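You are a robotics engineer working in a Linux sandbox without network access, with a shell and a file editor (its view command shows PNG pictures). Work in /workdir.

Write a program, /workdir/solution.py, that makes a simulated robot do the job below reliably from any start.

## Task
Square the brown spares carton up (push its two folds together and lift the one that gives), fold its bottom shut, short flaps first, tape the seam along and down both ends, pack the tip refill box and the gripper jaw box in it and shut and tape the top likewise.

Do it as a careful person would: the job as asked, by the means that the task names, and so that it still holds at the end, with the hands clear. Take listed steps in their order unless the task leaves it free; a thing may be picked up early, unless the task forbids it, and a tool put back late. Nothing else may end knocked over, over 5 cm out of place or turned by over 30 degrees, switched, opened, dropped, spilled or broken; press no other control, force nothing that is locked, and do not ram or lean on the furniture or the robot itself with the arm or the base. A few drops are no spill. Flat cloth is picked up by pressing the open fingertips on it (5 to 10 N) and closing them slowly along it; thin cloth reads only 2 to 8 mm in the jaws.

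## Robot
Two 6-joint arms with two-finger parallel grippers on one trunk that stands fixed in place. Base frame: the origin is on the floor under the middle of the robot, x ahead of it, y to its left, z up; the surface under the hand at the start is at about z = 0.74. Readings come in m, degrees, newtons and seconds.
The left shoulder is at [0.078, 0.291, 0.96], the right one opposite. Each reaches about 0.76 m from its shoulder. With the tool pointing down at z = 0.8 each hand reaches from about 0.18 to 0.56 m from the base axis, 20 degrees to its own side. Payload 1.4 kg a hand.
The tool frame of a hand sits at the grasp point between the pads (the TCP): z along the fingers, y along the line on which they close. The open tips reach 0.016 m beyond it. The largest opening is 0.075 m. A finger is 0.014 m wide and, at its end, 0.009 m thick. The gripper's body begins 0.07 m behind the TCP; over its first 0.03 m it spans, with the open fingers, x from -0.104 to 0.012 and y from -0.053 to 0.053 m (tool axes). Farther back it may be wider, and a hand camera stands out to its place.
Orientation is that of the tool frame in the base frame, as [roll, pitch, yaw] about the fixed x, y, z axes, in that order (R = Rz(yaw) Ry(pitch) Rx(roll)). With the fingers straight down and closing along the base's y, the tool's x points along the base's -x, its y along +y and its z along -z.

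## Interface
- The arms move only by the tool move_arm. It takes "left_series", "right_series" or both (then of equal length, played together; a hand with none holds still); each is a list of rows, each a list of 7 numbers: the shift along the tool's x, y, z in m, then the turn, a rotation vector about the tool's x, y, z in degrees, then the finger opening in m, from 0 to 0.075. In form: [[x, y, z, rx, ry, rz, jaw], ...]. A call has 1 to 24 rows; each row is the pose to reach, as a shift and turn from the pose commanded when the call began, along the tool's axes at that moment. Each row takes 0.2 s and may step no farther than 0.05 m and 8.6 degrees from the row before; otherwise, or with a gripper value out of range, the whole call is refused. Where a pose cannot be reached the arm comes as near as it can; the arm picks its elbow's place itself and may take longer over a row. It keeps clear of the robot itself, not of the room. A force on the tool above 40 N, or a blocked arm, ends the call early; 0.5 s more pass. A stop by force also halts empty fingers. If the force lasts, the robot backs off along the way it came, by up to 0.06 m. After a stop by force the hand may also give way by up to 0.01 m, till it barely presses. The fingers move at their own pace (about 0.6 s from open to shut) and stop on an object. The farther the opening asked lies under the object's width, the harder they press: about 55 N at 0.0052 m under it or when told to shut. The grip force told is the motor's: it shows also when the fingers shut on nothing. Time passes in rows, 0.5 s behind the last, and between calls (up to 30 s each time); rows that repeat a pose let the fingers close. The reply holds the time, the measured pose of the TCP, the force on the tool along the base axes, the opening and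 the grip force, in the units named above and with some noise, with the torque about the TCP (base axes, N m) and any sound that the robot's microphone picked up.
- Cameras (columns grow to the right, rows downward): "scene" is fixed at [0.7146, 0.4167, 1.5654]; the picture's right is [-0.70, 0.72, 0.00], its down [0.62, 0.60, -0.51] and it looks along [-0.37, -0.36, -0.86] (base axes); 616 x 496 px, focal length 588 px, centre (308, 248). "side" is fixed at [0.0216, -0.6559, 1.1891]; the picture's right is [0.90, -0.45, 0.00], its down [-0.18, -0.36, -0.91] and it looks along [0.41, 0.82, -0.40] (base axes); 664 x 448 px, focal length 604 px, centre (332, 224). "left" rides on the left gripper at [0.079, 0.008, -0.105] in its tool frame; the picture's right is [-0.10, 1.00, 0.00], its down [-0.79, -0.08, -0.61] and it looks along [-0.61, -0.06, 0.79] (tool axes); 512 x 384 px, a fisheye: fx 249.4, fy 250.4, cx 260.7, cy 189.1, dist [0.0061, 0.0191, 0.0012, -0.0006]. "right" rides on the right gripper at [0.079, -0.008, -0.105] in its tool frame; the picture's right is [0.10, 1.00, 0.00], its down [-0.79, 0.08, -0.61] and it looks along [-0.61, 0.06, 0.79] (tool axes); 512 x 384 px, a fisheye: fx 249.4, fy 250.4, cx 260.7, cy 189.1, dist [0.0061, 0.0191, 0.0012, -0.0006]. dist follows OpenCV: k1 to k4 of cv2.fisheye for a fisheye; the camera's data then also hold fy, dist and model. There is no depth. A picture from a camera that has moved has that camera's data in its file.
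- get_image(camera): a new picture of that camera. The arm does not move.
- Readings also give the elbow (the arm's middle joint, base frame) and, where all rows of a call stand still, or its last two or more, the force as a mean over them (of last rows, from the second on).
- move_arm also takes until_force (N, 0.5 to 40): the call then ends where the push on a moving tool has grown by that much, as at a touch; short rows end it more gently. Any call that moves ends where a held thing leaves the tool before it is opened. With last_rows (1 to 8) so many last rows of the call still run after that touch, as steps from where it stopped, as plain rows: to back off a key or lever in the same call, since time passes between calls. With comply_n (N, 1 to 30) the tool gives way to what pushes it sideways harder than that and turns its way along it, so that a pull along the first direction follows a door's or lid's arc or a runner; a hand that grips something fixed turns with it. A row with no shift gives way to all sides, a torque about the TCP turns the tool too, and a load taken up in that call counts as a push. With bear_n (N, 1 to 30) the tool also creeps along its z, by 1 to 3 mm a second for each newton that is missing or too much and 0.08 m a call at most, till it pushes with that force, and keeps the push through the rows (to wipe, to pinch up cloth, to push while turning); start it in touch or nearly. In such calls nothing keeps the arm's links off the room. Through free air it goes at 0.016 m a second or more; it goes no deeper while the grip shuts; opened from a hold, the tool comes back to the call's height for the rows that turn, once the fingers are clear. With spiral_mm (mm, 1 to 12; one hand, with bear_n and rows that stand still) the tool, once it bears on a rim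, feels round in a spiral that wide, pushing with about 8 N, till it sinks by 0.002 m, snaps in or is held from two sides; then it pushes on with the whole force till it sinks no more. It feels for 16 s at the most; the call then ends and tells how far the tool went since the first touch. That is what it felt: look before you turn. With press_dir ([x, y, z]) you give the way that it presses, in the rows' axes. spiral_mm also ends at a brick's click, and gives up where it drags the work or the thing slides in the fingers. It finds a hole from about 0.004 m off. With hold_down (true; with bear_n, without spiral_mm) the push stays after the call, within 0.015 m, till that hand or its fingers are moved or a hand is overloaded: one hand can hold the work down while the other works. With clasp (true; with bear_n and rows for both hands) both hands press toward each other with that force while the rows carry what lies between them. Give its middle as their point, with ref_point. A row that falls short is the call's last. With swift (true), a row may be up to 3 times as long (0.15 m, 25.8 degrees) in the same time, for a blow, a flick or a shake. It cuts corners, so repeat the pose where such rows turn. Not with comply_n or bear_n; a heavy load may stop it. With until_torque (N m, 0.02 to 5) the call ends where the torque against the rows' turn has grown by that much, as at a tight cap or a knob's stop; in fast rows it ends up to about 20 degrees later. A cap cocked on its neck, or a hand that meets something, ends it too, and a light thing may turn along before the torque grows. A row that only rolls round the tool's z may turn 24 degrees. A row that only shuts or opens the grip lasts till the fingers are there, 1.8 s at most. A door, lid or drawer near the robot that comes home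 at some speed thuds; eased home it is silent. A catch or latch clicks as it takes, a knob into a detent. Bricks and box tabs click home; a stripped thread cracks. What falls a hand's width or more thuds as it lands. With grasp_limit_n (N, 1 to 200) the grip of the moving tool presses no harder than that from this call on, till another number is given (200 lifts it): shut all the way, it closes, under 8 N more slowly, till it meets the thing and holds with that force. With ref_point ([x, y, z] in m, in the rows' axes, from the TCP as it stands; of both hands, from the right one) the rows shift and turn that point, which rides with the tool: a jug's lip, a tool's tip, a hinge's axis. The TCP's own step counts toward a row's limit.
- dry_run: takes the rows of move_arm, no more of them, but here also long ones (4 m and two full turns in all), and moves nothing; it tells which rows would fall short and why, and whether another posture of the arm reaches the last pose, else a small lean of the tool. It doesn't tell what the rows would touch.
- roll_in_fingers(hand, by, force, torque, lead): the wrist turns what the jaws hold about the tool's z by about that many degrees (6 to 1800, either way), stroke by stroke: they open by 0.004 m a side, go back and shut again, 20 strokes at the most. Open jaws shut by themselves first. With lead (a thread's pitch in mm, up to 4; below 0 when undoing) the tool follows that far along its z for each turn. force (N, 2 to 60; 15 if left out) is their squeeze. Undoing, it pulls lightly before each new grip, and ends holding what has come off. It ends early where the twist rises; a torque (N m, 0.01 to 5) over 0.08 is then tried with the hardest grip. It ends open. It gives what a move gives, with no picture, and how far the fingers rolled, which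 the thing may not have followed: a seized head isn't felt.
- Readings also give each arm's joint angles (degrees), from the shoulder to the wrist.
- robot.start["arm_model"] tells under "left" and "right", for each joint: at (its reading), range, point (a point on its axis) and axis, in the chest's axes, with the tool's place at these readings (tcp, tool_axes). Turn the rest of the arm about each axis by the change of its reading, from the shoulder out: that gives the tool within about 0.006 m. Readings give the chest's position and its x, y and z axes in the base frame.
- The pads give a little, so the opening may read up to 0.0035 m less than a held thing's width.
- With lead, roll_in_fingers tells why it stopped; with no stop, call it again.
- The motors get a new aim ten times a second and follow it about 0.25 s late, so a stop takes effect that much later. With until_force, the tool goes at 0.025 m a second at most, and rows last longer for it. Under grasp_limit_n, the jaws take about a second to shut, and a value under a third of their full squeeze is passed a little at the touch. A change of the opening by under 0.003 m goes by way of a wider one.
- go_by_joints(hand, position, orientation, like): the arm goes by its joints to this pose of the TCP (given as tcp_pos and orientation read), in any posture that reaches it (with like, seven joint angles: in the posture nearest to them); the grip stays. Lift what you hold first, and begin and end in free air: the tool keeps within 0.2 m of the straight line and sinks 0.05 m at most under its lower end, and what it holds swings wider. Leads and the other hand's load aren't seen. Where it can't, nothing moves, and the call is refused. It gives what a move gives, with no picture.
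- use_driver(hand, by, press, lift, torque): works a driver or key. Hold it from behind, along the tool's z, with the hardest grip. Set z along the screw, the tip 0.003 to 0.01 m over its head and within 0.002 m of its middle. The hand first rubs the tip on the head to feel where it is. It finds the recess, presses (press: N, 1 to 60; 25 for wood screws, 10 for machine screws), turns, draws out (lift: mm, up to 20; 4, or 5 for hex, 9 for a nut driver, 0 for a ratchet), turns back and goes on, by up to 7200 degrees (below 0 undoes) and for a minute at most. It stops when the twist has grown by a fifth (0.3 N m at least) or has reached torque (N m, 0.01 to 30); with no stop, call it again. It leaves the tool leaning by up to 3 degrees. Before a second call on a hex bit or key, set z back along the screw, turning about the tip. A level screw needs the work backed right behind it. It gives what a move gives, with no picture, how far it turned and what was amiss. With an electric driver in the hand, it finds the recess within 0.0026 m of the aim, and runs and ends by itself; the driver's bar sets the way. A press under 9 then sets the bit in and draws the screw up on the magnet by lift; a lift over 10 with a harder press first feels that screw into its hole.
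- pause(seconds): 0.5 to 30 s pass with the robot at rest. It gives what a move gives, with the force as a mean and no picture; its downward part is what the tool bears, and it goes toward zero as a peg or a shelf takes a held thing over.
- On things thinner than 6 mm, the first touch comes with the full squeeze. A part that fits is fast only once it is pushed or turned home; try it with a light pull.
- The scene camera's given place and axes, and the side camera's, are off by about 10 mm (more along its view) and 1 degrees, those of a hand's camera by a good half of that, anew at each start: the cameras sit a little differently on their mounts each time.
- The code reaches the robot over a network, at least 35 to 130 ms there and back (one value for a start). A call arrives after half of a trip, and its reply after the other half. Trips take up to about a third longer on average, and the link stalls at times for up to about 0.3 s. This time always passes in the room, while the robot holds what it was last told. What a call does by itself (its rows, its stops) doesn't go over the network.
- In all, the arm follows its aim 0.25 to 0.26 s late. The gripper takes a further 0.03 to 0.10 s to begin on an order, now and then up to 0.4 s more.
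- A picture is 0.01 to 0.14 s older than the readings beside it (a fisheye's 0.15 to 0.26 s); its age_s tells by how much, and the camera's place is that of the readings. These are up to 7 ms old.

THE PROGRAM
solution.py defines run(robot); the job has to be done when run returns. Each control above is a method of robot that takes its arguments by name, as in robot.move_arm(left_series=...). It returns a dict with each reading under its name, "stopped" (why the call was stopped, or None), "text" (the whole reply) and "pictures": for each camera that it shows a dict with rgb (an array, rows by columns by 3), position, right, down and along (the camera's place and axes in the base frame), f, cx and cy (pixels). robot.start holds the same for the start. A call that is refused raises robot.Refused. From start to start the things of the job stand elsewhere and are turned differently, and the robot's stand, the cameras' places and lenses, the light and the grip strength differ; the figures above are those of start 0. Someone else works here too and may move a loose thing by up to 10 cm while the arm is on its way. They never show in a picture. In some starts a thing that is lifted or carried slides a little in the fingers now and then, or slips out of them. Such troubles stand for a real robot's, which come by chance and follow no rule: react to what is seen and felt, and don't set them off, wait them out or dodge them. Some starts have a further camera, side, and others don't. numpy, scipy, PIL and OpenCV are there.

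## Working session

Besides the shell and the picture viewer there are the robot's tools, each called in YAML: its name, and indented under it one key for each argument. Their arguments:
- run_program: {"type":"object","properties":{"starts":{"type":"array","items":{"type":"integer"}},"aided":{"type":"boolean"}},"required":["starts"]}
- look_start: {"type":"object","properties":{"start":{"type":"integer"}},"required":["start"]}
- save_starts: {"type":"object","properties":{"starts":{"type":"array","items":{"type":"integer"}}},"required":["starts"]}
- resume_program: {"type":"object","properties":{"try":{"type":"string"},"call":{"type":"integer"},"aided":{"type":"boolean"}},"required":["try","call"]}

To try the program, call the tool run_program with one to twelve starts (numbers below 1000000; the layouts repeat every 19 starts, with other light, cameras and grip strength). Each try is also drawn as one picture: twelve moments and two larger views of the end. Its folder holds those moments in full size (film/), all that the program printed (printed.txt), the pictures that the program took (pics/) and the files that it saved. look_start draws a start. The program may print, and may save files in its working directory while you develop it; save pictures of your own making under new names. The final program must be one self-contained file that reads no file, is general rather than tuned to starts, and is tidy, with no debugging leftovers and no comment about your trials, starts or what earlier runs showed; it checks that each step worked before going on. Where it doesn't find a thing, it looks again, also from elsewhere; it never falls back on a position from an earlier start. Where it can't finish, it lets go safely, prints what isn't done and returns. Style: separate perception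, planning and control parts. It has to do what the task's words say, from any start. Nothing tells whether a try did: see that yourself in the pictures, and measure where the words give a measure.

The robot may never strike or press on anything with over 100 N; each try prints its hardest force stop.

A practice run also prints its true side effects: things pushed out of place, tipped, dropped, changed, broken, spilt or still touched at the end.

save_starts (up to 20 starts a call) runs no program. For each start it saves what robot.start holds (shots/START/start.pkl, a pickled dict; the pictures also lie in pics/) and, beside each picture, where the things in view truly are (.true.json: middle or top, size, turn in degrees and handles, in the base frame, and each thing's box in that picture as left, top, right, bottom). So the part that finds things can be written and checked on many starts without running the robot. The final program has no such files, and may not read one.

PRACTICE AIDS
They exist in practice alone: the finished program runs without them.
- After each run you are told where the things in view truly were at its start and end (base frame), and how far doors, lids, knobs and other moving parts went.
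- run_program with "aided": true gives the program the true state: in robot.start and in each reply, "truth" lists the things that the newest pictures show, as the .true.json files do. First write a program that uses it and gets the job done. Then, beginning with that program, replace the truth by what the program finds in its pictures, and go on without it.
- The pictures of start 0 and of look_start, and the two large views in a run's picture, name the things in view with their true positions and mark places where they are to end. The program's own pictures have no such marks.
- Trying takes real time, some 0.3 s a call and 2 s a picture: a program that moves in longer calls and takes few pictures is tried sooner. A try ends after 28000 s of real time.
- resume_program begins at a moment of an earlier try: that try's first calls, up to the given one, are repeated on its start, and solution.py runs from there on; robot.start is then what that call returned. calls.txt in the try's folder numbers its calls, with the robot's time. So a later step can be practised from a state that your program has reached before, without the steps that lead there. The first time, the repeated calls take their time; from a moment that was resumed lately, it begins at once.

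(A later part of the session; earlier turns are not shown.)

```bash
cd /workdir; ls; ls runs | tail -5
```

```text
cal.py
cal2.py
exp1.py
exp10.py
exp11.py
exp12.py
exp13.py
exp14.py
exp15.py
exp16.py
exp17.py
exp2.py
exp2_sq.py
exp3.py
exp4.py
exp5.py
exp6.py
exp7.py
exp8.py
exp9.py
exp9_pop.py
fitf.py
fitk.py
lg.py
mk.sh
mock.py
pics
runs
sh.py
shots
solution.py
src
start0
tmp
util.py
026_start1
027_start1
028_start1
029_start1
030_start1
```

```bash
cd /workdir; wc -l src/*.py exp*.py; cat src/kin.py src/ctl.py
```

```text
   19 src/body.py
   94 src/ctl.py
   93 src/dev.py
   70 src/dev2.py
   52 src/dev3.py
   49 src/kin.py
   22 src/model.py
   30 src/vis.py
   14 exp1.py
   15 exp10.py
   12 exp11.py
   11 exp12.py
   14 exp13.py
   10 exp14.py
   15 exp15.py
   17 exp16.py
   23 exp17.py
   28 exp2.py
   28 exp2_sq.py
   17 exp3.py
   13 exp4.py
   11 exp5.py
   18 exp6.py
   25 exp7.py
   19 exp8.py
   31 exp9.py
   31 exp9_pop.py
  781 total
import numpy as np
from scipy.spatial.transform import Rotation as Rot

def unit(v):
    v=np.asarray(v,float); return v/np.linalg.norm(v)
def rot(axis,deg):
    return Rot.from_rotvec(unit(axis)*np.radians(deg)).as_matrix()
def pose(R=np.eye(3),p=(0,0,0)):
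    T=np.eye(4); T[:3,:3]=R; T[:3,3]=p; return T
def inv(T):
    return pose(T[:3,:3].T,-T[:3,:3].T@T[:3,3])
def rotvec(R): return Rot.from_matrix(R).as_rotvec()
def rpy(R): return Rot.from_matrix(R).as_euler('xyz',degrees=True)
def from_rpy(a): return Rot.from_euler('xyz',a,degrees=True).as_matrix()
def axes(z,x):
    z=unit(z); x=np.asarray(x,float); x=unit(x-z*(x@z)); return np.column_stack([x,np.cross(z,x),z])
J=[0,1,3,4,5,6]
class Kin:
    def __init__(s,model,chest):
        s.at=np.array(model['at'])[J]; s.range=np.array(model['range'])[J]
        s.point=np.array(model['point'])[J]+chest; s.axis=np.array([unit(a) for a in np.array(model['axis'])[J]])
        A=np.array(model['tool_axes']); s.tool=pose(axes(A[2],A[0]),np.array(model['tcp'])+chest)
        s.K=[np.array([[0,-a[2],a[1]],[a[2],0,-a[0]],[-a[1],a[0],0]]) for a in s.axis]
    def chain(s,q):
        R=np.eye(3);p=np.zeros(3);P=[];A=[]
        for i in range(6):
            P.append(R@s.point[i]+p);A.append(R@s.axis[i])
            t=np.radians(q[i]-s.at[i]);K=s.K[i];r=np.eye(3)+np.sin(t)*K+(1-np.cos(t))*K@K
            p=p+R@(s.point[i]-r@s.point[i]);R=R@r
        return pose(R,p)@s.tool,np.array(P),np.array(A)
    def fk(s,q): return s.chain(q)[0]
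    def jac(s,q):
        T,P,A=s.chain(q); return T,np.vstack([np.cross(A,T[:3,3]-P).T,A.T])
    def ik(s,T,q0,n=60):
        q=np.array(q0,float)
        for _ in range(n):
            F,Jm=s.jac(q); e=np.r_[T[:3,3]-F[:3,3],0.2*rotvec(T[:3,:3]@F[:3,:3].T)]
            if np.linalg.norm(e)<1e-4: break
            Jm[3:]*=0.2
            d=np.degrees(np.linalg.solve(Jm.T@Jm+1e-4*np.eye(6),Jm.T@e)); d*=min(1,20/max(abs(d).max(),1e-9))
            q=np.clip(q+d,s.range[:,0],s.range[:,1])
        return q,np.linalg.norm(e)
    def margin(s,q): return min((q-s.range[:,0]).min(),(s.range[:,1]-q).min())
    def solve(s,T,q0):
        tries=[]
        for seed in(q0,[20,10,110,30,90,0],[20,10,110,30,90,80],[20,10,110,30,90,-80]):
            q,miss=s.ik(T,seed); tries.append((miss,q))
            if miss<1e-3: return q,s.margin(q)
        miss,q=min(tries,key=lambda t:t[0]); return q,-300*miss
HANDS=('left','right')
STIFFNESS=np.array([75.,85,80,10,12,10])
FRICTION=np.array([0.35,1.1,1.0,1.35,1.15,1.35])
BACKLASH=np.array([0.15,0,0,0.5,0.35,0.65])
class W:
    """A waypoint: tool pose, force to exert (at a point given in tool axes) and jaw opening."""
    def __init__(s,T=None,F=(0,0,0),jaw=None,at=(0,0,0.012),M=(0,0,0)):
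        s.T=T; s.F=np.asarray(F,float); s.jaw=jaw; s.at=np.asarray(at,float); s.M=np.asarray(M,float)
def between(A,B,f):
    return pose(A[:3,:3]@Rot.from_rotvec(f*rotvec(A[:3,:3].T@B[:3,:3])).as_matrix(),A[:3,3]+f*(B[:3,3]-A[:3,3]))
def gap(A,B): return np.linalg.norm(A[:3,3]-B[:3,3]),np.degrees(np.linalg.norm(rotvec(A[:3,:3].T@B[:3,:3])))
class Arm:
    def __init__(s,name,kin,reply):
        s.name=name; s.kin=kin; s.offset=np.zeros(6); s.load=(0,np.zeros(3)); s.read(reply); s.jaw=min(0.075,s.width); s.resync()
    def read(s,r):
        n=s.name; s.q=np.array(r[n+'_joint angles'])[J]; s.raw=pose(from_rpy(r[n+'_orientation']),r[n+'_tcp_pos'])
        s.force=np.array(r[n+'_ft_force']); s.width=r[n+'_grip_width']
        s.q=s.kin.ik(s.raw,s.q,3)[0]
    @property
    def T(s): return s.kin.fk(s.q+s.offset-BACKLASH*s.way)
    def resync(s):
        s.way=np.zeros(6); s.cmd=s.raw.copy(); s.aim=s.T; s.q_aim=s.q.copy(); s.wrench=np.zeros(6); s.trim=np.zeros(6)
    def command(s,T,wrench):
        q,miss=s.kin.ik(T,s.q_aim+s.offset); q=q-s.offset
        s.way=np.clip(s.way+(q-s.q_aim)/0.4,-1,1); s.q_aim=q; s.aim=T; s.wrench=wrench; s.miss=max(s.miss,miss)
        lift=np.array([0,0,s.load[0]]); wrench=wrench+np.r_[lift,np.cross(T[:3,:3]@s.load[1],lift)]
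        bend=np.degrees(s.kin.jac(q)[1].T@wrench/STIFFNESS)
        return s.kin.fk(np.clip(q+bend+(FRICTION+BACKLASH)*s.way+s.trim,s.kin.range[:,0]+2,s.kin.range[:,1]-2))
class Rig:
    def __init__(s,robot,start=None):
        s.robot=robot; s.last=robot.start; start=start or robot.start
        s.arm={h:Arm(h,Kin(start['arm_model'][h],np.array(start['chest position'])),s.last) for h in HANDS}
    def take(s,reply):
        s.last=reply
        for a in s.arm.values(): a.read(reply)
    def go(s,left=None,right=None,speed=0.15,turn=None,rows=1,hold=0,joints=False,**options):
        paths={h:[w if isinstance(w,W) else W(w) for w in (p if isinstance(p,list) else [p])] for h,p in(('left',left),('right',right)) if p is not None}
        step=0.2*speed; turn=turn or min(6.0,max(2.0,200*step)); plan={h:[] for h in paths}
        for h in paths: s.arm[h].miss=0
        for i in range(max(map(len,paths.values()))):
            legs={}; goal={}; n=rows
            for h,p in paths.items():
                a=s.arm[h]; w=p[min(i,len(p)-1)]; T=a.aim if w.T is None else w.T
                wrench=np.r_[w.F,np.cross(T[:3,:3]@w.at,w.F)+w.M]; legs[h]=(a.aim,T,a.wrench,wrench); d,r=gap(a.aim,T)
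                n=max(n,int(np.ceil(d/step-0.01)),int(np.ceil(r/turn-0.01)),int(np.ceil(np.linalg.norm((wrench-a.wrench)[:3])/4)))
                if joints: goal[h]=a.kin.solve(T,a.q_aim+a.offset)[0]; n=max(n,int(abs(goal[h]-a.q_aim-a.offset).max()/turn)+1)
                if w.jaw is not None: a.jaw=w.jaw
                if d>0.004 or r>2: a.trim=np.zeros(6)
            for h,(A,B,wa,wb) in legs.items():
                a=s.arm[h]; way=[between(A,B,k/n) for k in range(1,n+1)]
                if joints:
                    q0=a.q_aim+a.offset; way=[a.kin.fk(q0+(goal[h]-q0)*k/n) for k in range(1,n)]+[B]
                plan[h]+=[(a.command(T,wa+(wb-wa)*(k+1)/n),a.jaw) for k,T in enumerate(way)]
        for h in plan:
            plan[h]+=[plan[h][-1]]*hold
            if s.arm[h].miss>0.004: print('out of reach',h,round(s.arm[h].miss,3),s.arm[h].q_aim.round())
        return s.play(plan,**options)
    def play(s,plan,**options):
        fine={h:[] for h in plan}; before={h:s.arm[h].cmd for h in plan}
        for i in range(len(next(iter(plan.values())))):
            n=max(int(max(d/0.047,r/8.2))+1 for d,r in(gap(before[h],plan[h][i][0]) for h in plan))
            for h in plan:
                T,jaw=plan[h][i]; fine[h]+=[(between(before[h],T,k/n),jaw) for k in range(1,n+1)]; before[h]=T
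        total=len(next(iter(fine.values())))
        for i in range(0,total,24):
            series={}
            for h in fine:
                back=inv(s.arm[h].cmd)
                series[h+'_series']=[[*map(float,(back@T)[:3,3]),*map(float,np.degrees(rotvec((back@T)[:3,:3]))),float(jaw)] for T,jaw in fine[h][i:i+24]]
                s.arm[h].cmd=fine[h][i:i+24][-1][0]
            reply=s.robot.move_arm(**series,**options)
            if reply['stopped'] or 'out of reach' in reply['text']:
                print('STOP',(reply['stopped'] or '')[:200])
                for h in fine: s.arm[h].read(reply); s.arm[h].resync()
                s.take(reply)
                for h in fine: s.anchor(h)
                return False
            s.take(reply)
        return True
    def anchor(s,h):
        a=s.arm[h]; a.resync(); a.miss=0; a.cmd=a.command(a.aim,a.wrench)
        try: s.take(s.robot.go_by_joints(hand=h,position=[*map(float,a.cmd[:3,3])],orientation=[*map(float,rpy(a.cmd[:3,:3]))],like=[*map(float,np.insert(a.q,2,0))]))
        except s.robot.Refused: a.cmd=a.raw.copy()
    def settle(s,*hands,tol=0.002,tries=3):
        for _ in range(tries):
            off=[h for h in hands if gap(s.arm[h].T@pose(p=(0,0,0.014)),s.arm[h].aim@pose(p=(0,0,0.014)))[0]>tol]
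            if not off: return
            plan={}
            for h in off:
                a=s.arm[h]; e=a.q_aim-a.q+BACKLASH*a.way; move=abs(e)>[0.12,0.15,0.15,0.3,0.3,0.6]
                a.trim=np.where(move,np.where(np.sign(e)*a.way>0.9,a.trim+0.7*e,0),a.trim); a.way=np.where(move,np.sign(e),a.way)
                plan[h]=[(a.command(a.aim,a.wrench),a.jaw)]
            s.play(plan)
    def pause(s,t): s.take(s.robot.pause(seconds=t))
```

```bash
cd /workdir; cat src/dev2.py src/dev3.py src/model.py src/body.py src/vis.py; cat mk.sh mock.py sh.py lg.py util.py tmp/env.py
```

```text
import pickle,time,glob,copy
from PIL import Image
np.set_printoptions(precision=3,suppress=True,linewidth=170)
KEEP=('cmd','aim','q_aim','way','wrench','trim','jaw','offset','load')
class Dev(Rig):
    def __init__(s,robot):
        Rig.__init__(s,robot,robot.start if 'arm_model' in robot.start else pickle.load(open('/workdir/shots/0/start.pkl','rb'))); s.log=[]; s.n=0; s.mem={}
        if s.last['t']>0:
            e=[e for e in pickle.load(open(f'/workdir/runs/{RESUME}/log.pkl','rb')) if e['t']<=s.last['t']+0.05][-1]
            for h in HANDS: s.arm[h].__dict__.update(e['arms'][h])
            s.mem=e['mem']; s.log=[e]
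    def take(s,r):
        Rig.take(s,r)
        s.log.append(dict(arms={h:{k:copy.copy(getattr(s.arm[h],k)) for k in KEEP} for h in HANDS},mem=copy.deepcopy(s.mem),cmd={h:s.arm[h].aim for h in HANDS},**{k:v for k,v in r.items() if k!='pictures'})); pickle.dump(s.log,open('log.pkl','wb'))
        x=[l for l in r['text'].split('\n') if not l.startswith(('left_','right_','chest','t:','left joints','right joints','stop'))]
        if x: print(x)
    def pic(s,*cams):
        for cam in cams:
            r=s.robot.get_image(camera=cam); p=r['pictures'][cam]; name=f'{s.n:02d}_{cam}'; s.n+=1
            Image.fromarray(p['rgb']).save(name+'.png')
            pickle.dump(dict(pic=p,last={k:v for k,v in s.last.items() if k!='pictures'},truth=r.get('truth'),arms=s.log[-1]['arms'] if s.log else None),open(name+'.pkl','wb'))
            if 'truth' in r: s.last=dict(s.last,truth=r['truth'])
    def show(s,*hands):
        print(' | '.join(f"{h[0]} {np.round(1000*a.T[:3,3]).astype(int)} e{np.round(1000*(a.T-a.aim)[:3,3]).astype(int)} a{gap(a.T,a.aim)[1]:.0f} F{np.round(a.force).astype(int)} w{1000*a.width:.0f}" for h in hands or HANDS for a in [s.arm[h]]))
def down(x,y,z,yaw=0,pitch=0,roll=0):
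    return pose(rot([0,0,1],yaw)@rot([0,1,0],-pitch)@rot([1,0,0],roll)@np.diag([-1.,1,-1]),[x,y,z])
def tr(r): return {t['name'].replace('brown spares carton','c').strip():t for t in r.get('truth',[])}
def cstate(r,tag=''):
    t=tr(r); s=tag
    if 'c' in t: s+=f" C{t['c']['centre']} y{t['c']['yaw']:.0f} t{t['c']['tilt']}"
    for n in('right wall','left wall'):
        if 'c '+n in t: s+=f" {n[0]}w{t['c '+n]['now']:.0f}"
    for e in('bottom','top'):
        s+=' '+e[0].upper()+':'+','.join(f"{n[0]}{t[k]['now']:.0f}" for n in('left','right','front','back') for k in [f'c {n} {e} flap'] if k in t)
    print(s)
def gstate(r,tag=''):
    g=tr(r).get('blue tape gun'); print(tag,'gun',{k:v for k,v in g.items() if k in('centre','yaw','tilt','handles','size')} if g else None,[ (n,t) for n,t in tr(r).items() if 'tape' in n and n!='blue tape gun'])
def shift(T,d): 
    T=T.copy(); T[:3,3]+=d; return T
def tip(p,z,x,ext=0.016):
    R=axes(z,x); return pose(R,np.asarray(p,float)-ext*R[:,2])
Z=np.array([0,0,1.])
def txt(r): print([l for l in r['text'].split('\n') if not l.startswith(('left','right','chest','t:'))])
def gun_grasp(tilt=20,along=0.195):
    h=unit([-0.113,0.994,0]); p=np.array([0.007,0.167,-0.003])+h*(along-0.167); s,k=np.sin(np.radians(tilt)),np.cos(np.radians(tilt))
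    return pose(axes(-Z*k-h*s,-h),p)
def gun_up(p,lean=0,yaw=0):
    "roller at p, leading toward +y (yaw 0); lean>0: handle toward leading side"
    return pose(rot(Z,yaw)@rot([1,0,0],-lean)@np.column_stack([[0,-1,0],[0,0,1],[-1,0,0]]),p)
OFFSETS={1:([1,-.1,.7,-1.4,2.1,-1.8],[-.3,1.2,-1,2,1.6,-.7]),12:([.1,.1,.7,-.4,1,-1.6],[.3,.8,-.3,-.4,1.2,-2.4])}
def true_carton(r,old=None):
    t=tr(r); C=Carton(np.eye(4),old.wall if old else 2.,old.flaps if old else None); P=[];Q=[]
    for n in('left','right'):
        if f'c {n} wall' in t: C.wall=t[f'c {n} wall']['now']
    if 'c back wall' in t: C.wall=180-t['c back wall']['now']
    for k in C.flaps:
        if f'c {k[1]} {k[0]} flap' in t: C.flaps[k]=t[f'c {k[1]} {k[0]} flap']['now']
    for k,(m,a,b,o) in C.panels().items():
        name='c' if k==('wall','front') else f'c {k[1]} wall' if k[0]=='wall' else f'c {k[1]} {k[0]} flap'
        if name in t: P.append(m+o*BOARD/2); Q.append(t[name]['centre'])
    if len(P)<3: print('few parts',len(P)); return old
    P=np.array(P);Q=np.array(Q); R=Rot.align_vectors(Q-Q.mean(0),P-P.mean(0))[0].as_matrix(); C.T=pose(R,Q.mean(0)-R@P.mean(0)); C.err=abs(apply(C.T,P)-Q).max()
    return C
def cshow(C,tag=''):
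    R=C.T[:3,:3]; print(tag,np.round(1000*C.T[:3,3]).astype(int),f"yaw{np.degrees(np.arctan2(R[1,0],R[0,0])):.0f} uz{R[2,0]:.2f} v{np.round(R[:,1],2)} wall{C.wall:.0f}",*[e[0].upper()+':'+','.join(f'{n[0]}{C.flaps[e,n]:.0f}' for n in SIDES) for e in ENDS])
def see(d,tag='',cam='scene'):
    if cam: d.pic(cam)
    old=d.mem.get('C'); C=true_carton(d.last,Carton(*old) if old else None); d.mem['C']=(C.T,C.wall,dict(C.flaps)); cshow(C,tag)
    if d.log: d.log[-1]['mem']=copy.deepcopy(d.mem); pickle.dump(d.log,open('log.pkl','wb'))
    return C
X=np.array([1.,0,0])
def flat_frame(C):
    u=unit(C.T[:3,0]*[1,1,0]); c=apply(C.T,C.side('front')[0]); c[2]=TABLE; return pose(np.c_[u,np.cross(Z,u),Z],c)
def H(A,tilt,sg,du,z,dv=0):
    s,k=np.sin(np.radians(tilt)),np.cos(np.radians(tilt))
    return A@tip(np.array([du,dv,z])-sg*(X*k+sg*Z*s)*0.009,sg*X*s-Z*k,[0,-1,0])
def setup(robot,i=1):
    d=Dev(robot); d.arm['left'].offset,d.arm['right'].offset=map(np.array,OFFSETS[i])
    if d.last['t']==0:
        for a in d.arm.values(): a.aim=a.T
    return d
def at(p,yaw,roll=0): return pose(rot(Z,yaw)@rot(X,-roll),p)
def clasp(A,g,N,rho=48,beta=30,jaw=0.05):
    r=rot(X,rho)@-Z; b=np.radians(beta)
    return [W(A@tip(-n*(0.109+g),n*np.cos(b)+r*np.sin(b),n*np.sin(b)-r*np.cos(b)),N*A[:3,:3]@n,jaw) for n in(X,-X)]
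def both(d,ws,**k): return d.go([w[0] for w in ws],[w[1] for w in ws],**k)
def yaw_of(C): return np.degrees(np.arctan2(C.T[1,0],C.T[0,0]))
Y=np.array([0,1.,0])
def stand(C):
    "frame on the carton's axis at the height of the upper long hinges"
    return at(C.T[:3,3]+Z*0.0507,yaw_of(C))
def on_short(S,n,deg,r,tilt=38,off=0.0):
    a=np.radians(deg); t=np.radians(tilt); d=Z*np.cos(a)+n*np.sin(a); o=-n*np.cos(a)+Z*np.sin(a)
    return S@tip(-n*0.105-Z*0.0039+d*r+o*(0.0039+0.005+off),n*np.sin(t)-Z*np.cos(t),-n,0.010)
def on_long(S,n,deg,r,du,lean,side,off=0.0):
    "n: inward direction; hand leans out along the seam by side and across it by lean"
    a=np.radians(deg); d=Z*np.cos(a)+n*np.sin(a); o=-n*np.cos(a)+Z*np.sin(a); k=np.sign(du)
    return S@tip(X*du-n*0.07+d*r+o*(0.0039+0.006+off),-Z+n*np.tan(np.radians(lean))-k*X*np.tan(np.radians(side)),k*X,0.010)
def gun_on(S,du,dz,lean):
    "S: frame on top of the carton; the gun leads toward -u"
    return S@gun_up([du,0,dz],lean,90)
def slant(p,out,tilt,ext=0.010):
    "finger end at p, hand leaning toward out by tilt, camera outermost"
    out=unit(out); t=np.radians(tilt); return tip(p,-out*np.sin(t)-Z*np.cos(t),out,ext)
def long_point(S,n,deg,r,du=0,off=0):
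    a=np.radians(deg); return apply(S,X*du-n*0.07+(Z*np.cos(a)+n*np.sin(a))*r+(Z*np.sin(a)-n*np.cos(a))*(0.0039+0.006+off))
def hold_both(S,deg,du=-0.05,r=0.047,tilt=48,off=0):
    a=np.radians(deg); v=0.07-r*np.sin(a)+0.008*np.cos(a)
    return slant(apply(S,[du,0,r*np.cos(a)+0.009*np.sin(a)+off]),-S[:3,0],tilt),2*v-0.009
def turn_to(d,S,S1,depth=0.025,N=5):
    def P(S,g,N,dz=0):
        return [W(slant(apply(S,[k*(0.109+0.006+g),0,dz-depth]),unit([-0.1,-k,0])+0.35*k*S[:3,0],50),-k*N*S[:3,0],0) for k in(-1,1)]
    d.go(*P(S,0.03,0,0.06),joints=True); d.go(*P(S,0.02,0)); d.go(*P(S,0,0),speed=0.04); d.go(*P(S,0,N),speed=0.04)
    both(d,[P(between(S,S1,f),0,N) for f in np.linspace(0,1,5)[1:]],speed=0.07,turn=3); d.go(*P(S1,0,0),speed=0.04); both(d,[P(S1,0.03,0),P(S1,0.03,0,0.08)],speed=0.1)
def flap_push(S,n,deg,N): a=np.radians(deg); return N*(S[:3,:3]@(n*np.cos(a)-Z*np.sin(a)))
import os
MOCK=os.getcwd()=='/tmp/mock'
_see=see
def see(d,tag='',cam='scene',expect=None):
    if not MOCK: return _see(d,tag,cam)
    if expect is not None: d.mem['C']=(expect,90.,{})
    return Carton(*d.mem['C']) if 'C' in d.mem else _see(d,tag,cam)
TABLE=0.74
LONG,WIDE,BOARD,FLAP,SLOT=0.21,0.14,0.0039,0.0712,0.003
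SIDES=('front','right','back','left'); ENDS={'bottom':-1,'top':1}
RIM={'front':0.0507,'back':0.0507,'left':0.0468,'right':0.0468}
class Carton:
    """Axes: x along the long walls to the right wall, y to the top end, z from the front wall to the back wall."""
    def __init__(s,T,wall=90.,flaps=None):
        s.T=T; s.wall=wall; s.flaps={(e,n):0. for e in ENDS for n in SIDES}; s.flaps.update(flaps or {})
    def side(s,n):
        "middle of the inner face, direction along it, outward normal, half length (carton axes)"
        a=np.radians(s.wall); w=np.array([np.cos(a),0,np.sin(a)]); X=np.array([1.,0,0]); k=1 if n in('back','right') else -1
        if n in('front','back'): return k*w*WIDE/2,X,np.array([0,0,k*1.]),LONG/2
        return k*X*LONG/2,w,k*np.array([w[2],0,-w[0]]),WIDE/2
    def panels(s):
        "name -> middle of the inner face, two half axes, outward normal (carton axes)"
        out={}; Y=np.array([0,1.,0])
        for n in SIDES:
            m,t,o,h=s.side(n); out['wall',n]=(m,t*h,Y*RIM[n],o)
            for e,k in ENDS.items():
                f=np.radians(s.flaps[e,n]); d=k*Y*np.cos(f)-o*np.sin(f)
                out[e,n]=(m+k*Y*RIM[n]+d*FLAP/2,t*(h-SLOT),d*FLAP/2,o*np.cos(f)+k*Y*np.sin(f))
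        return out
def _hand_spheres():
    plate=[(x,y,-0.07,0.011) for x in np.linspace(-0.085,0.002,5) for y in np.linspace(-0.043,0.043,5)]
    motor=[(-0.044,0,z,0.031) for z in(-0.105,-0.13,-0.155,-0.18)]+[(-0.083,0,-0.09,0.016)]
    camera=[(0.083,0,-0.11,0.021),(0.05,0,-0.115,0.008),(0.03,0,-0.117,0.008),(0.01,0,-0.12,0.008)]
    finger=[(x,0,z,0.005) for x,z in((0.002,0.011),(-0.002,0.011),(0.003,-0.005),(0.004,-0.02),(0.005,-0.035),(0.006,-0.05),(-0.013,-0.002),(-0.027,-0.016),(-0.043,-0.03),(-0.062,-0.043),(-0.085,-0.053),(-0.02,-0.035),(-0.04,-0.05))]
    return np.array(plate+motor+camera),np.array(finger)
HAND,FINGER=_hand_spheres()
def spheres(kin,q,jaw,tips=True):
    T,P,A=kin.chain(q); F=FINGER if tips else FINGER[2:]
    local=np.vstack([HAND]+[F+[0,s*(jaw/2+0.005),0,0] for s in(1,-1)])
    links=[(*(P[4]+A[4]*t),0.032) for t in(0.0,0.03)]+[(*(P[3]+A[3]*t),0.034) for t in(-0.01,0.01)]+[(*(P[4]-A[4]*0.07),0.022),(*((P[3]+P[4]-A[4]*0.04)/2),0.033)]
    links+=[(*(P[3]+(P[2]-P[3])*t),0.036) for t in np.linspace(0.15,1,7)]+[(*(P[1]+(P[2]-P[1])*t),0.042) for t in np.linspace(0,0.9,6)]
    return np.vstack([np.c_[apply(T,local[:,:3]),local[:,3]],links])
def to_box(S,T,half):
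    e=abs(apply(inv(T),S[:,:3]))-half
    return np.linalg.norm(np.maximum(e,0),axis=1)+np.minimum(e.max(1),0)-S[:,3]
def to_arm(S,O): return (np.linalg.norm(S[:,None,:3]-O[None,:,:3],axis=2)-S[:,3:]-O[:,3]).min()
def carton_boxes(C):
    return {k:(C.T@pose(np.c_[unit(a),unit(b),o],m+o*BOARD/2),np.array([np.linalg.norm(a),np.linalg.norm(b),BOARD/2])) for k,(m,a,b,o) in C.panels().items()}
import cv2
class Cam:
    def __init__(s,p,T=None):
        s.rgb=p['rgb']; s.fx=p['f']; s.fy=p.get('fy',p['f']); s.c=np.array([p['cx'],p['cy']]); s.k=np.array(p['dist']) if 'dist' in p else None
        s.T=pose(axes(p['along'],p['right']),p['position']) if T is None else T
    def project(s,P,T=None):
        T=s.T if T is None else T
        X=(np.atleast_2d(P)-T[:3,3])@T[:3,:3]
        if s.k is None: n=X[:,:2]/np.maximum(X[:,2:],1e-3)
        else:
            r=np.hypot(X[:,0],X[:,1])+1e-12; t=np.minimum(np.arctan2(r,X[:,2]),1.7); t2=t*t
            n=X[:,:2]*(t*(1+t2*(s.k[0]+t2*(s.k[1]+t2*(s.k[2]+t2*s.k[3]))))/r)[:,None]
        return n*[s.fx,s.fy]+s.c
    def rays(s,px,T=None):
        T=s.T if T is None else T
        n=(np.atleast_2d(px)-s.c)/[s.fx,s.fy]
        if s.k is None: X=np.c_[n,np.ones(len(n))]; X/=np.linalg.norm(X,axis=1)[:,None]
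        else:
            r=np.hypot(n[:,0],n[:,1])+1e-12; t=r.copy()
            for _ in range(8): t2=t*t; t=r/(1+t2*(s.k[0]+t2*(s.k[1]+t2*(s.k[2]+t2*s.k[3]))))
            X=np.c_[n*(np.sin(t)/r)[:,None],np.cos(t)]
        return X@T[:3,:3].T
    def on_plane(s,px,z,T=None):
        T=s.T if T is None else T
        d=s.rays(px,T); return T[:3,3]+d*((z-T[2,3])/d[:,2])[:,None]
def sample(img,px):
    from scipy.ndimage import map_coordinates
    return map_coordinates(img,[px[...,1],px[...,0]],order=1,mode='nearest')
def twist(x): return pose(Rot.from_rotvec(x[3:6]).as_matrix(),x[:3])
def apply(T,P): return np.asarray(P)@T[:3,:3].T+T[:3,3]
#!/bin/bash
cd /workdir; cat src/kin.py src/vis.py src/ctl.py src/model.py src/body.py src/dev2.py src/dev3.py "$@" > solution.py
import sys,os,runpy,copy; sys.path.insert(0,'/workdir/src')
from kin import *; from util import *
exec(open('/workdir/src/vis.py').read()+open('/workdir/src/body.py').read())
class Mock:
    class Refused(Exception): pass
    def __init__(s,i):
        s.start=load(i); s.start['truth']=list(truth(i).values())
        if len(sys.argv)>2:
            L=pickle.load(open(f'/workdir/runs/{sys.argv[2]}/log.pkl','rb')); e=[e for e in L if len(sys.argv)<4 or e['t']<=float(sys.argv[3])+0.05][-1]; s.start.update({k:v for k,v in e.items() if k not in('arms','mem','cmd')})
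        s.cur=dict(s.start); s.n=0
        s.k={h:Kin(s.start['arm_model'][h],np.array(s.start['chest position'])) for h in('left','right')}
        s.cmd={h:pose(from_rpy(s.start[h+'_orientation']),s.start[h+'_tcp_pos']) for h in s.k}
        if len(sys.argv)>2: s.cmd={h:e['arms'][h]['cmd'] for h in s.k}
    def move_arm(s,**kw):
        s.cur=dict(s.cur,pictures={}); s.n+=1
        track={h:[(np.array(s.cur[h+'_joint angles'])[J],s.cur[h+'_grip_width'])] for h in s.k}
        for h in s.k:
            rows=kw.get(h+'_series')
            if not rows: continue
            q=np.array(s.cur[h+'_joint angles'])[J]; P=np.eye(4); worst=0
            for r in rows:
                D=pose(Rot.from_rotvec(r[3:6],degrees=True).as_matrix(),r[:3]); E=inv(P)@D; P=D
                if np.linalg.norm(E[:3,3])>0.05 or np.degrees(np.linalg.norm(rotvec(E[:3,:3])))>8.6: print('MOCK row too long',s.n)
                q,e=s.k[h].ik(s.cmd[h]@D,q); worst=max(worst,e); track[h].append((q,r[6]))
            lowest=s.k[h].margin(q)
            if worst>2e-3: print('MOCK unreachable',s.n,h,round(worst,3),q.round())
            s.cmd[h]=T=s.cmd[h]@D
            s.cur.update({h+'_tcp_pos':list(T[:3,3]),h+'_orientation':list(rpy(T[:3,:3])),h+'_joint angles':list(np.insert(q,2,0)),h+'_grip_width':r[6]})
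        SS=[[spheres(s.k[h],*track[h][min(i,len(track[h])-1)]) for h in s.k] for i in range(1,max(map(len,track.values())))]
        g=[to_arm(*p) for p in SS]
        if min(g)<0.008: print('MOCK arms',s.n,'row',np.argmin(g),'of',len(g),round(min(g),3))
        g=[to_box(np.vstack([a[:-6],b[:-6]]),pose(p=[0.0,0,0.83]),np.array([0.14,0.5,0.04])).min() for a,b in SS]
        if min(g)<0.008: print('MOCK plate',s.n,round(min(g),3))
        s.cur['t']+=0.5+0.2*len(rows or kw['left_series']); return s.cur
    def get_image(s,camera): return dict(s.cur,pictures={camera:s.start['pictures'][camera]})
    def go_by_joints(s,hand,position,orientation,like): s.cmd[hand]=pose(from_rpy(orientation),position); return s.cur
    def pause(s,seconds): return s.cur
os.makedirs('/tmp/mock',exist_ok=True); os.chdir('/tmp/mock')
m=Mock(int(sys.argv[1])); runpy.run_path('/workdir/solution.py')['run'](m); print('mock ok',m.n,m.cur['t'])
import sys,glob
from util import *
d=sorted(glob.glob('runs/*'))[-1] if len(sys.argv)<2 or sys.argv[1]=='-' else glob.glob('runs/'+sys.argv[1]+'*')[0]
f=sorted(glob.glob(d+'/[0-9][0-9]_*.png'))
if len(sys.argv)>2: f=[f[int(i)] for i in sys.argv[2].split(',')]
print(d,len(f))
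ims=[]
for p in f:
    im=Image.open(p).convert('RGB'); im=im.resize((512,int(512*im.height/im.width)),Image.LANCZOS); ImageDraw.Draw(im).text((5,5),p.split('/')[-1],fill='red'); ims.append(im)
sheet(ims,'tmp/a.png',2 if len(f) in(2,4) else min(3,len(f)) if len(f)<10 else 4)
import sys,glob,pickle; sys.path.insert(0,'src')
from kin import *
d=sorted(glob.glob('runs/*'))[-1] if sys.argv[1]=='-' else glob.glob('runs/'+sys.argv[1]+'*')[0]
L=pickle.load(open(d+'/log.pkl','rb'))
for i,e in list(enumerate(L))[int(sys.argv[2]):int(sys.argv[3])]:
    s=f"{i} t{e['t']:.0f}"
    for h in('left','right'):
        M=pose(from_rpy(e[h+'_orientation']),e[h+'_tcp_pos']);C=e['cmd'][h]
        s+=f" | {np.round(M[:3,3]*1000).astype(int)} e{np.round(1000*(M-C)[:3,3]).astype(int)} a{np.degrees(np.linalg.norm(rotvec(M[:3,:3]@C[:3,:3].T))):.0f} F{np.round(e[h+'_ft_force']).astype(int)}"
        if len(sys.argv)>4: s+=f" q{np.round(np.array(e[h+'_joint angles'])[J]).astype(int)}"
    print(s,[l[:260] for l in e['text'].split('\n') if not l.startswith(('left_','right_','chest','t:','left joints','right joints'))] or '')
import pickle,json,numpy as np,cv2
from PIL import Image, ImageDraw
def load(i): return pickle.load(open(f'/workdir/shots/{i}/start.pkl','rb'))
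def truth(i):
    s=load(i); th={}
    for c in s['pictures']:
        for t in json.load(open(f'/workdir/shots/{i}/pics/000_{c}.true.json'))['things']: th[t['name']]=t
    return th
def sheet(ims,path,cols=3,size=None):
    ims=[Image.open(i).convert('RGB') if isinstance(i,str) else (Image.fromarray(i) if isinstance(i,np.ndarray) else i) for i in ims]
    if size: ims=[i.resize(size,Image.LANCZOS) for i in ims]
    w=max(i.width for i in ims);h=max(i.height for i in ims)
    W=Image.new('RGB',(w*cols,h*((len(ims)+cols-1)//cols)))
    for k,i in enumerate(ims): W.paste(i,((k%cols)*w,(k//cols)*h))
    W.save(path)
import sys,pickle,glob; sys.path.insert(0,'/workdir'); sys.path.insert(0,'/workdir/src')
exec(''.join(open('/workdir/src/'+f).read() for f in('kin.py','vis.py','ctl.py','model.py','body.py','dev2.py','dev3.py')))
from util import load,truth,sheet
S0=load(0); K={h:Kin(S0['arm_model'][h],np.array(S0['chest position'])) for h in HANDS}
Q0={h:np.array(S0[h+'_joint angles'])[J] for h in HANDS}
def best(h,T,q0=None):
    out=[]
    for q in([] if q0 is None else [q0])+[Q0[h],np.r_[Q0[h][:5],80],np.r_[Q0[h][:5],-80]]:
        q,e=K[h].ik(T,q)
        if e<1e-3: return q,K[h].margin(q)
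        out.append((e,q))
    e,q=min(out,key=lambda o:o[0]); return q,-e*300
def clear(h,T,jaw,C,q0=None):
    q,m=best(h,T,q0); S=spheres(K[h],q,jaw,False); dd={k:to_box(S,*b).min() for k,b in carton_boxes(C).items()}; k=min(dd,key=dd.get)
    return q,m,spheres(K[h],q,jaw),f"m{m:.0f} {1000*dd[k]:.0f}{k[0][0]}{k[1][0]}"
def draw(items,C=None,path='/workdir/tmp/a.png',boxes=()):
    "items: list of (list of sphere sets, carton)"
    from PIL import ImageDraw
    ims=[]
    for Ss,C in items:
      for a,b,sa in((1,0,-1),(0,2,1),(1,2,-1)):
        im=Image.new('RGB',(420,360),'white'); d=ImageDraw.Draw(im); o={0:0.33,1:0,2:1.02}
        px=lambda p:(210+sa*(p[a]-o[a])*560,180-(p[b]-o[b])*560)
        for T,half in list(carton_boxes(C).values())+list(boxes):
            V=apply(T,[[x*half[0],y*half[1],0] for x,y in((1,1),(1,-1),(-1,-1),(-1,1))]); d.polygon([px(p) for p in V],outline='brown')
        for S,c in zip(Ss,('red','blue','green')):
            for s in S: x,y=px(s); r=s[3]*560; d.ellipse([x-r,y-r,x+r,y+r],outline=c)
        ims.append(im)
    sheet(ims,path,3 if len(items)<3 else 6)
```

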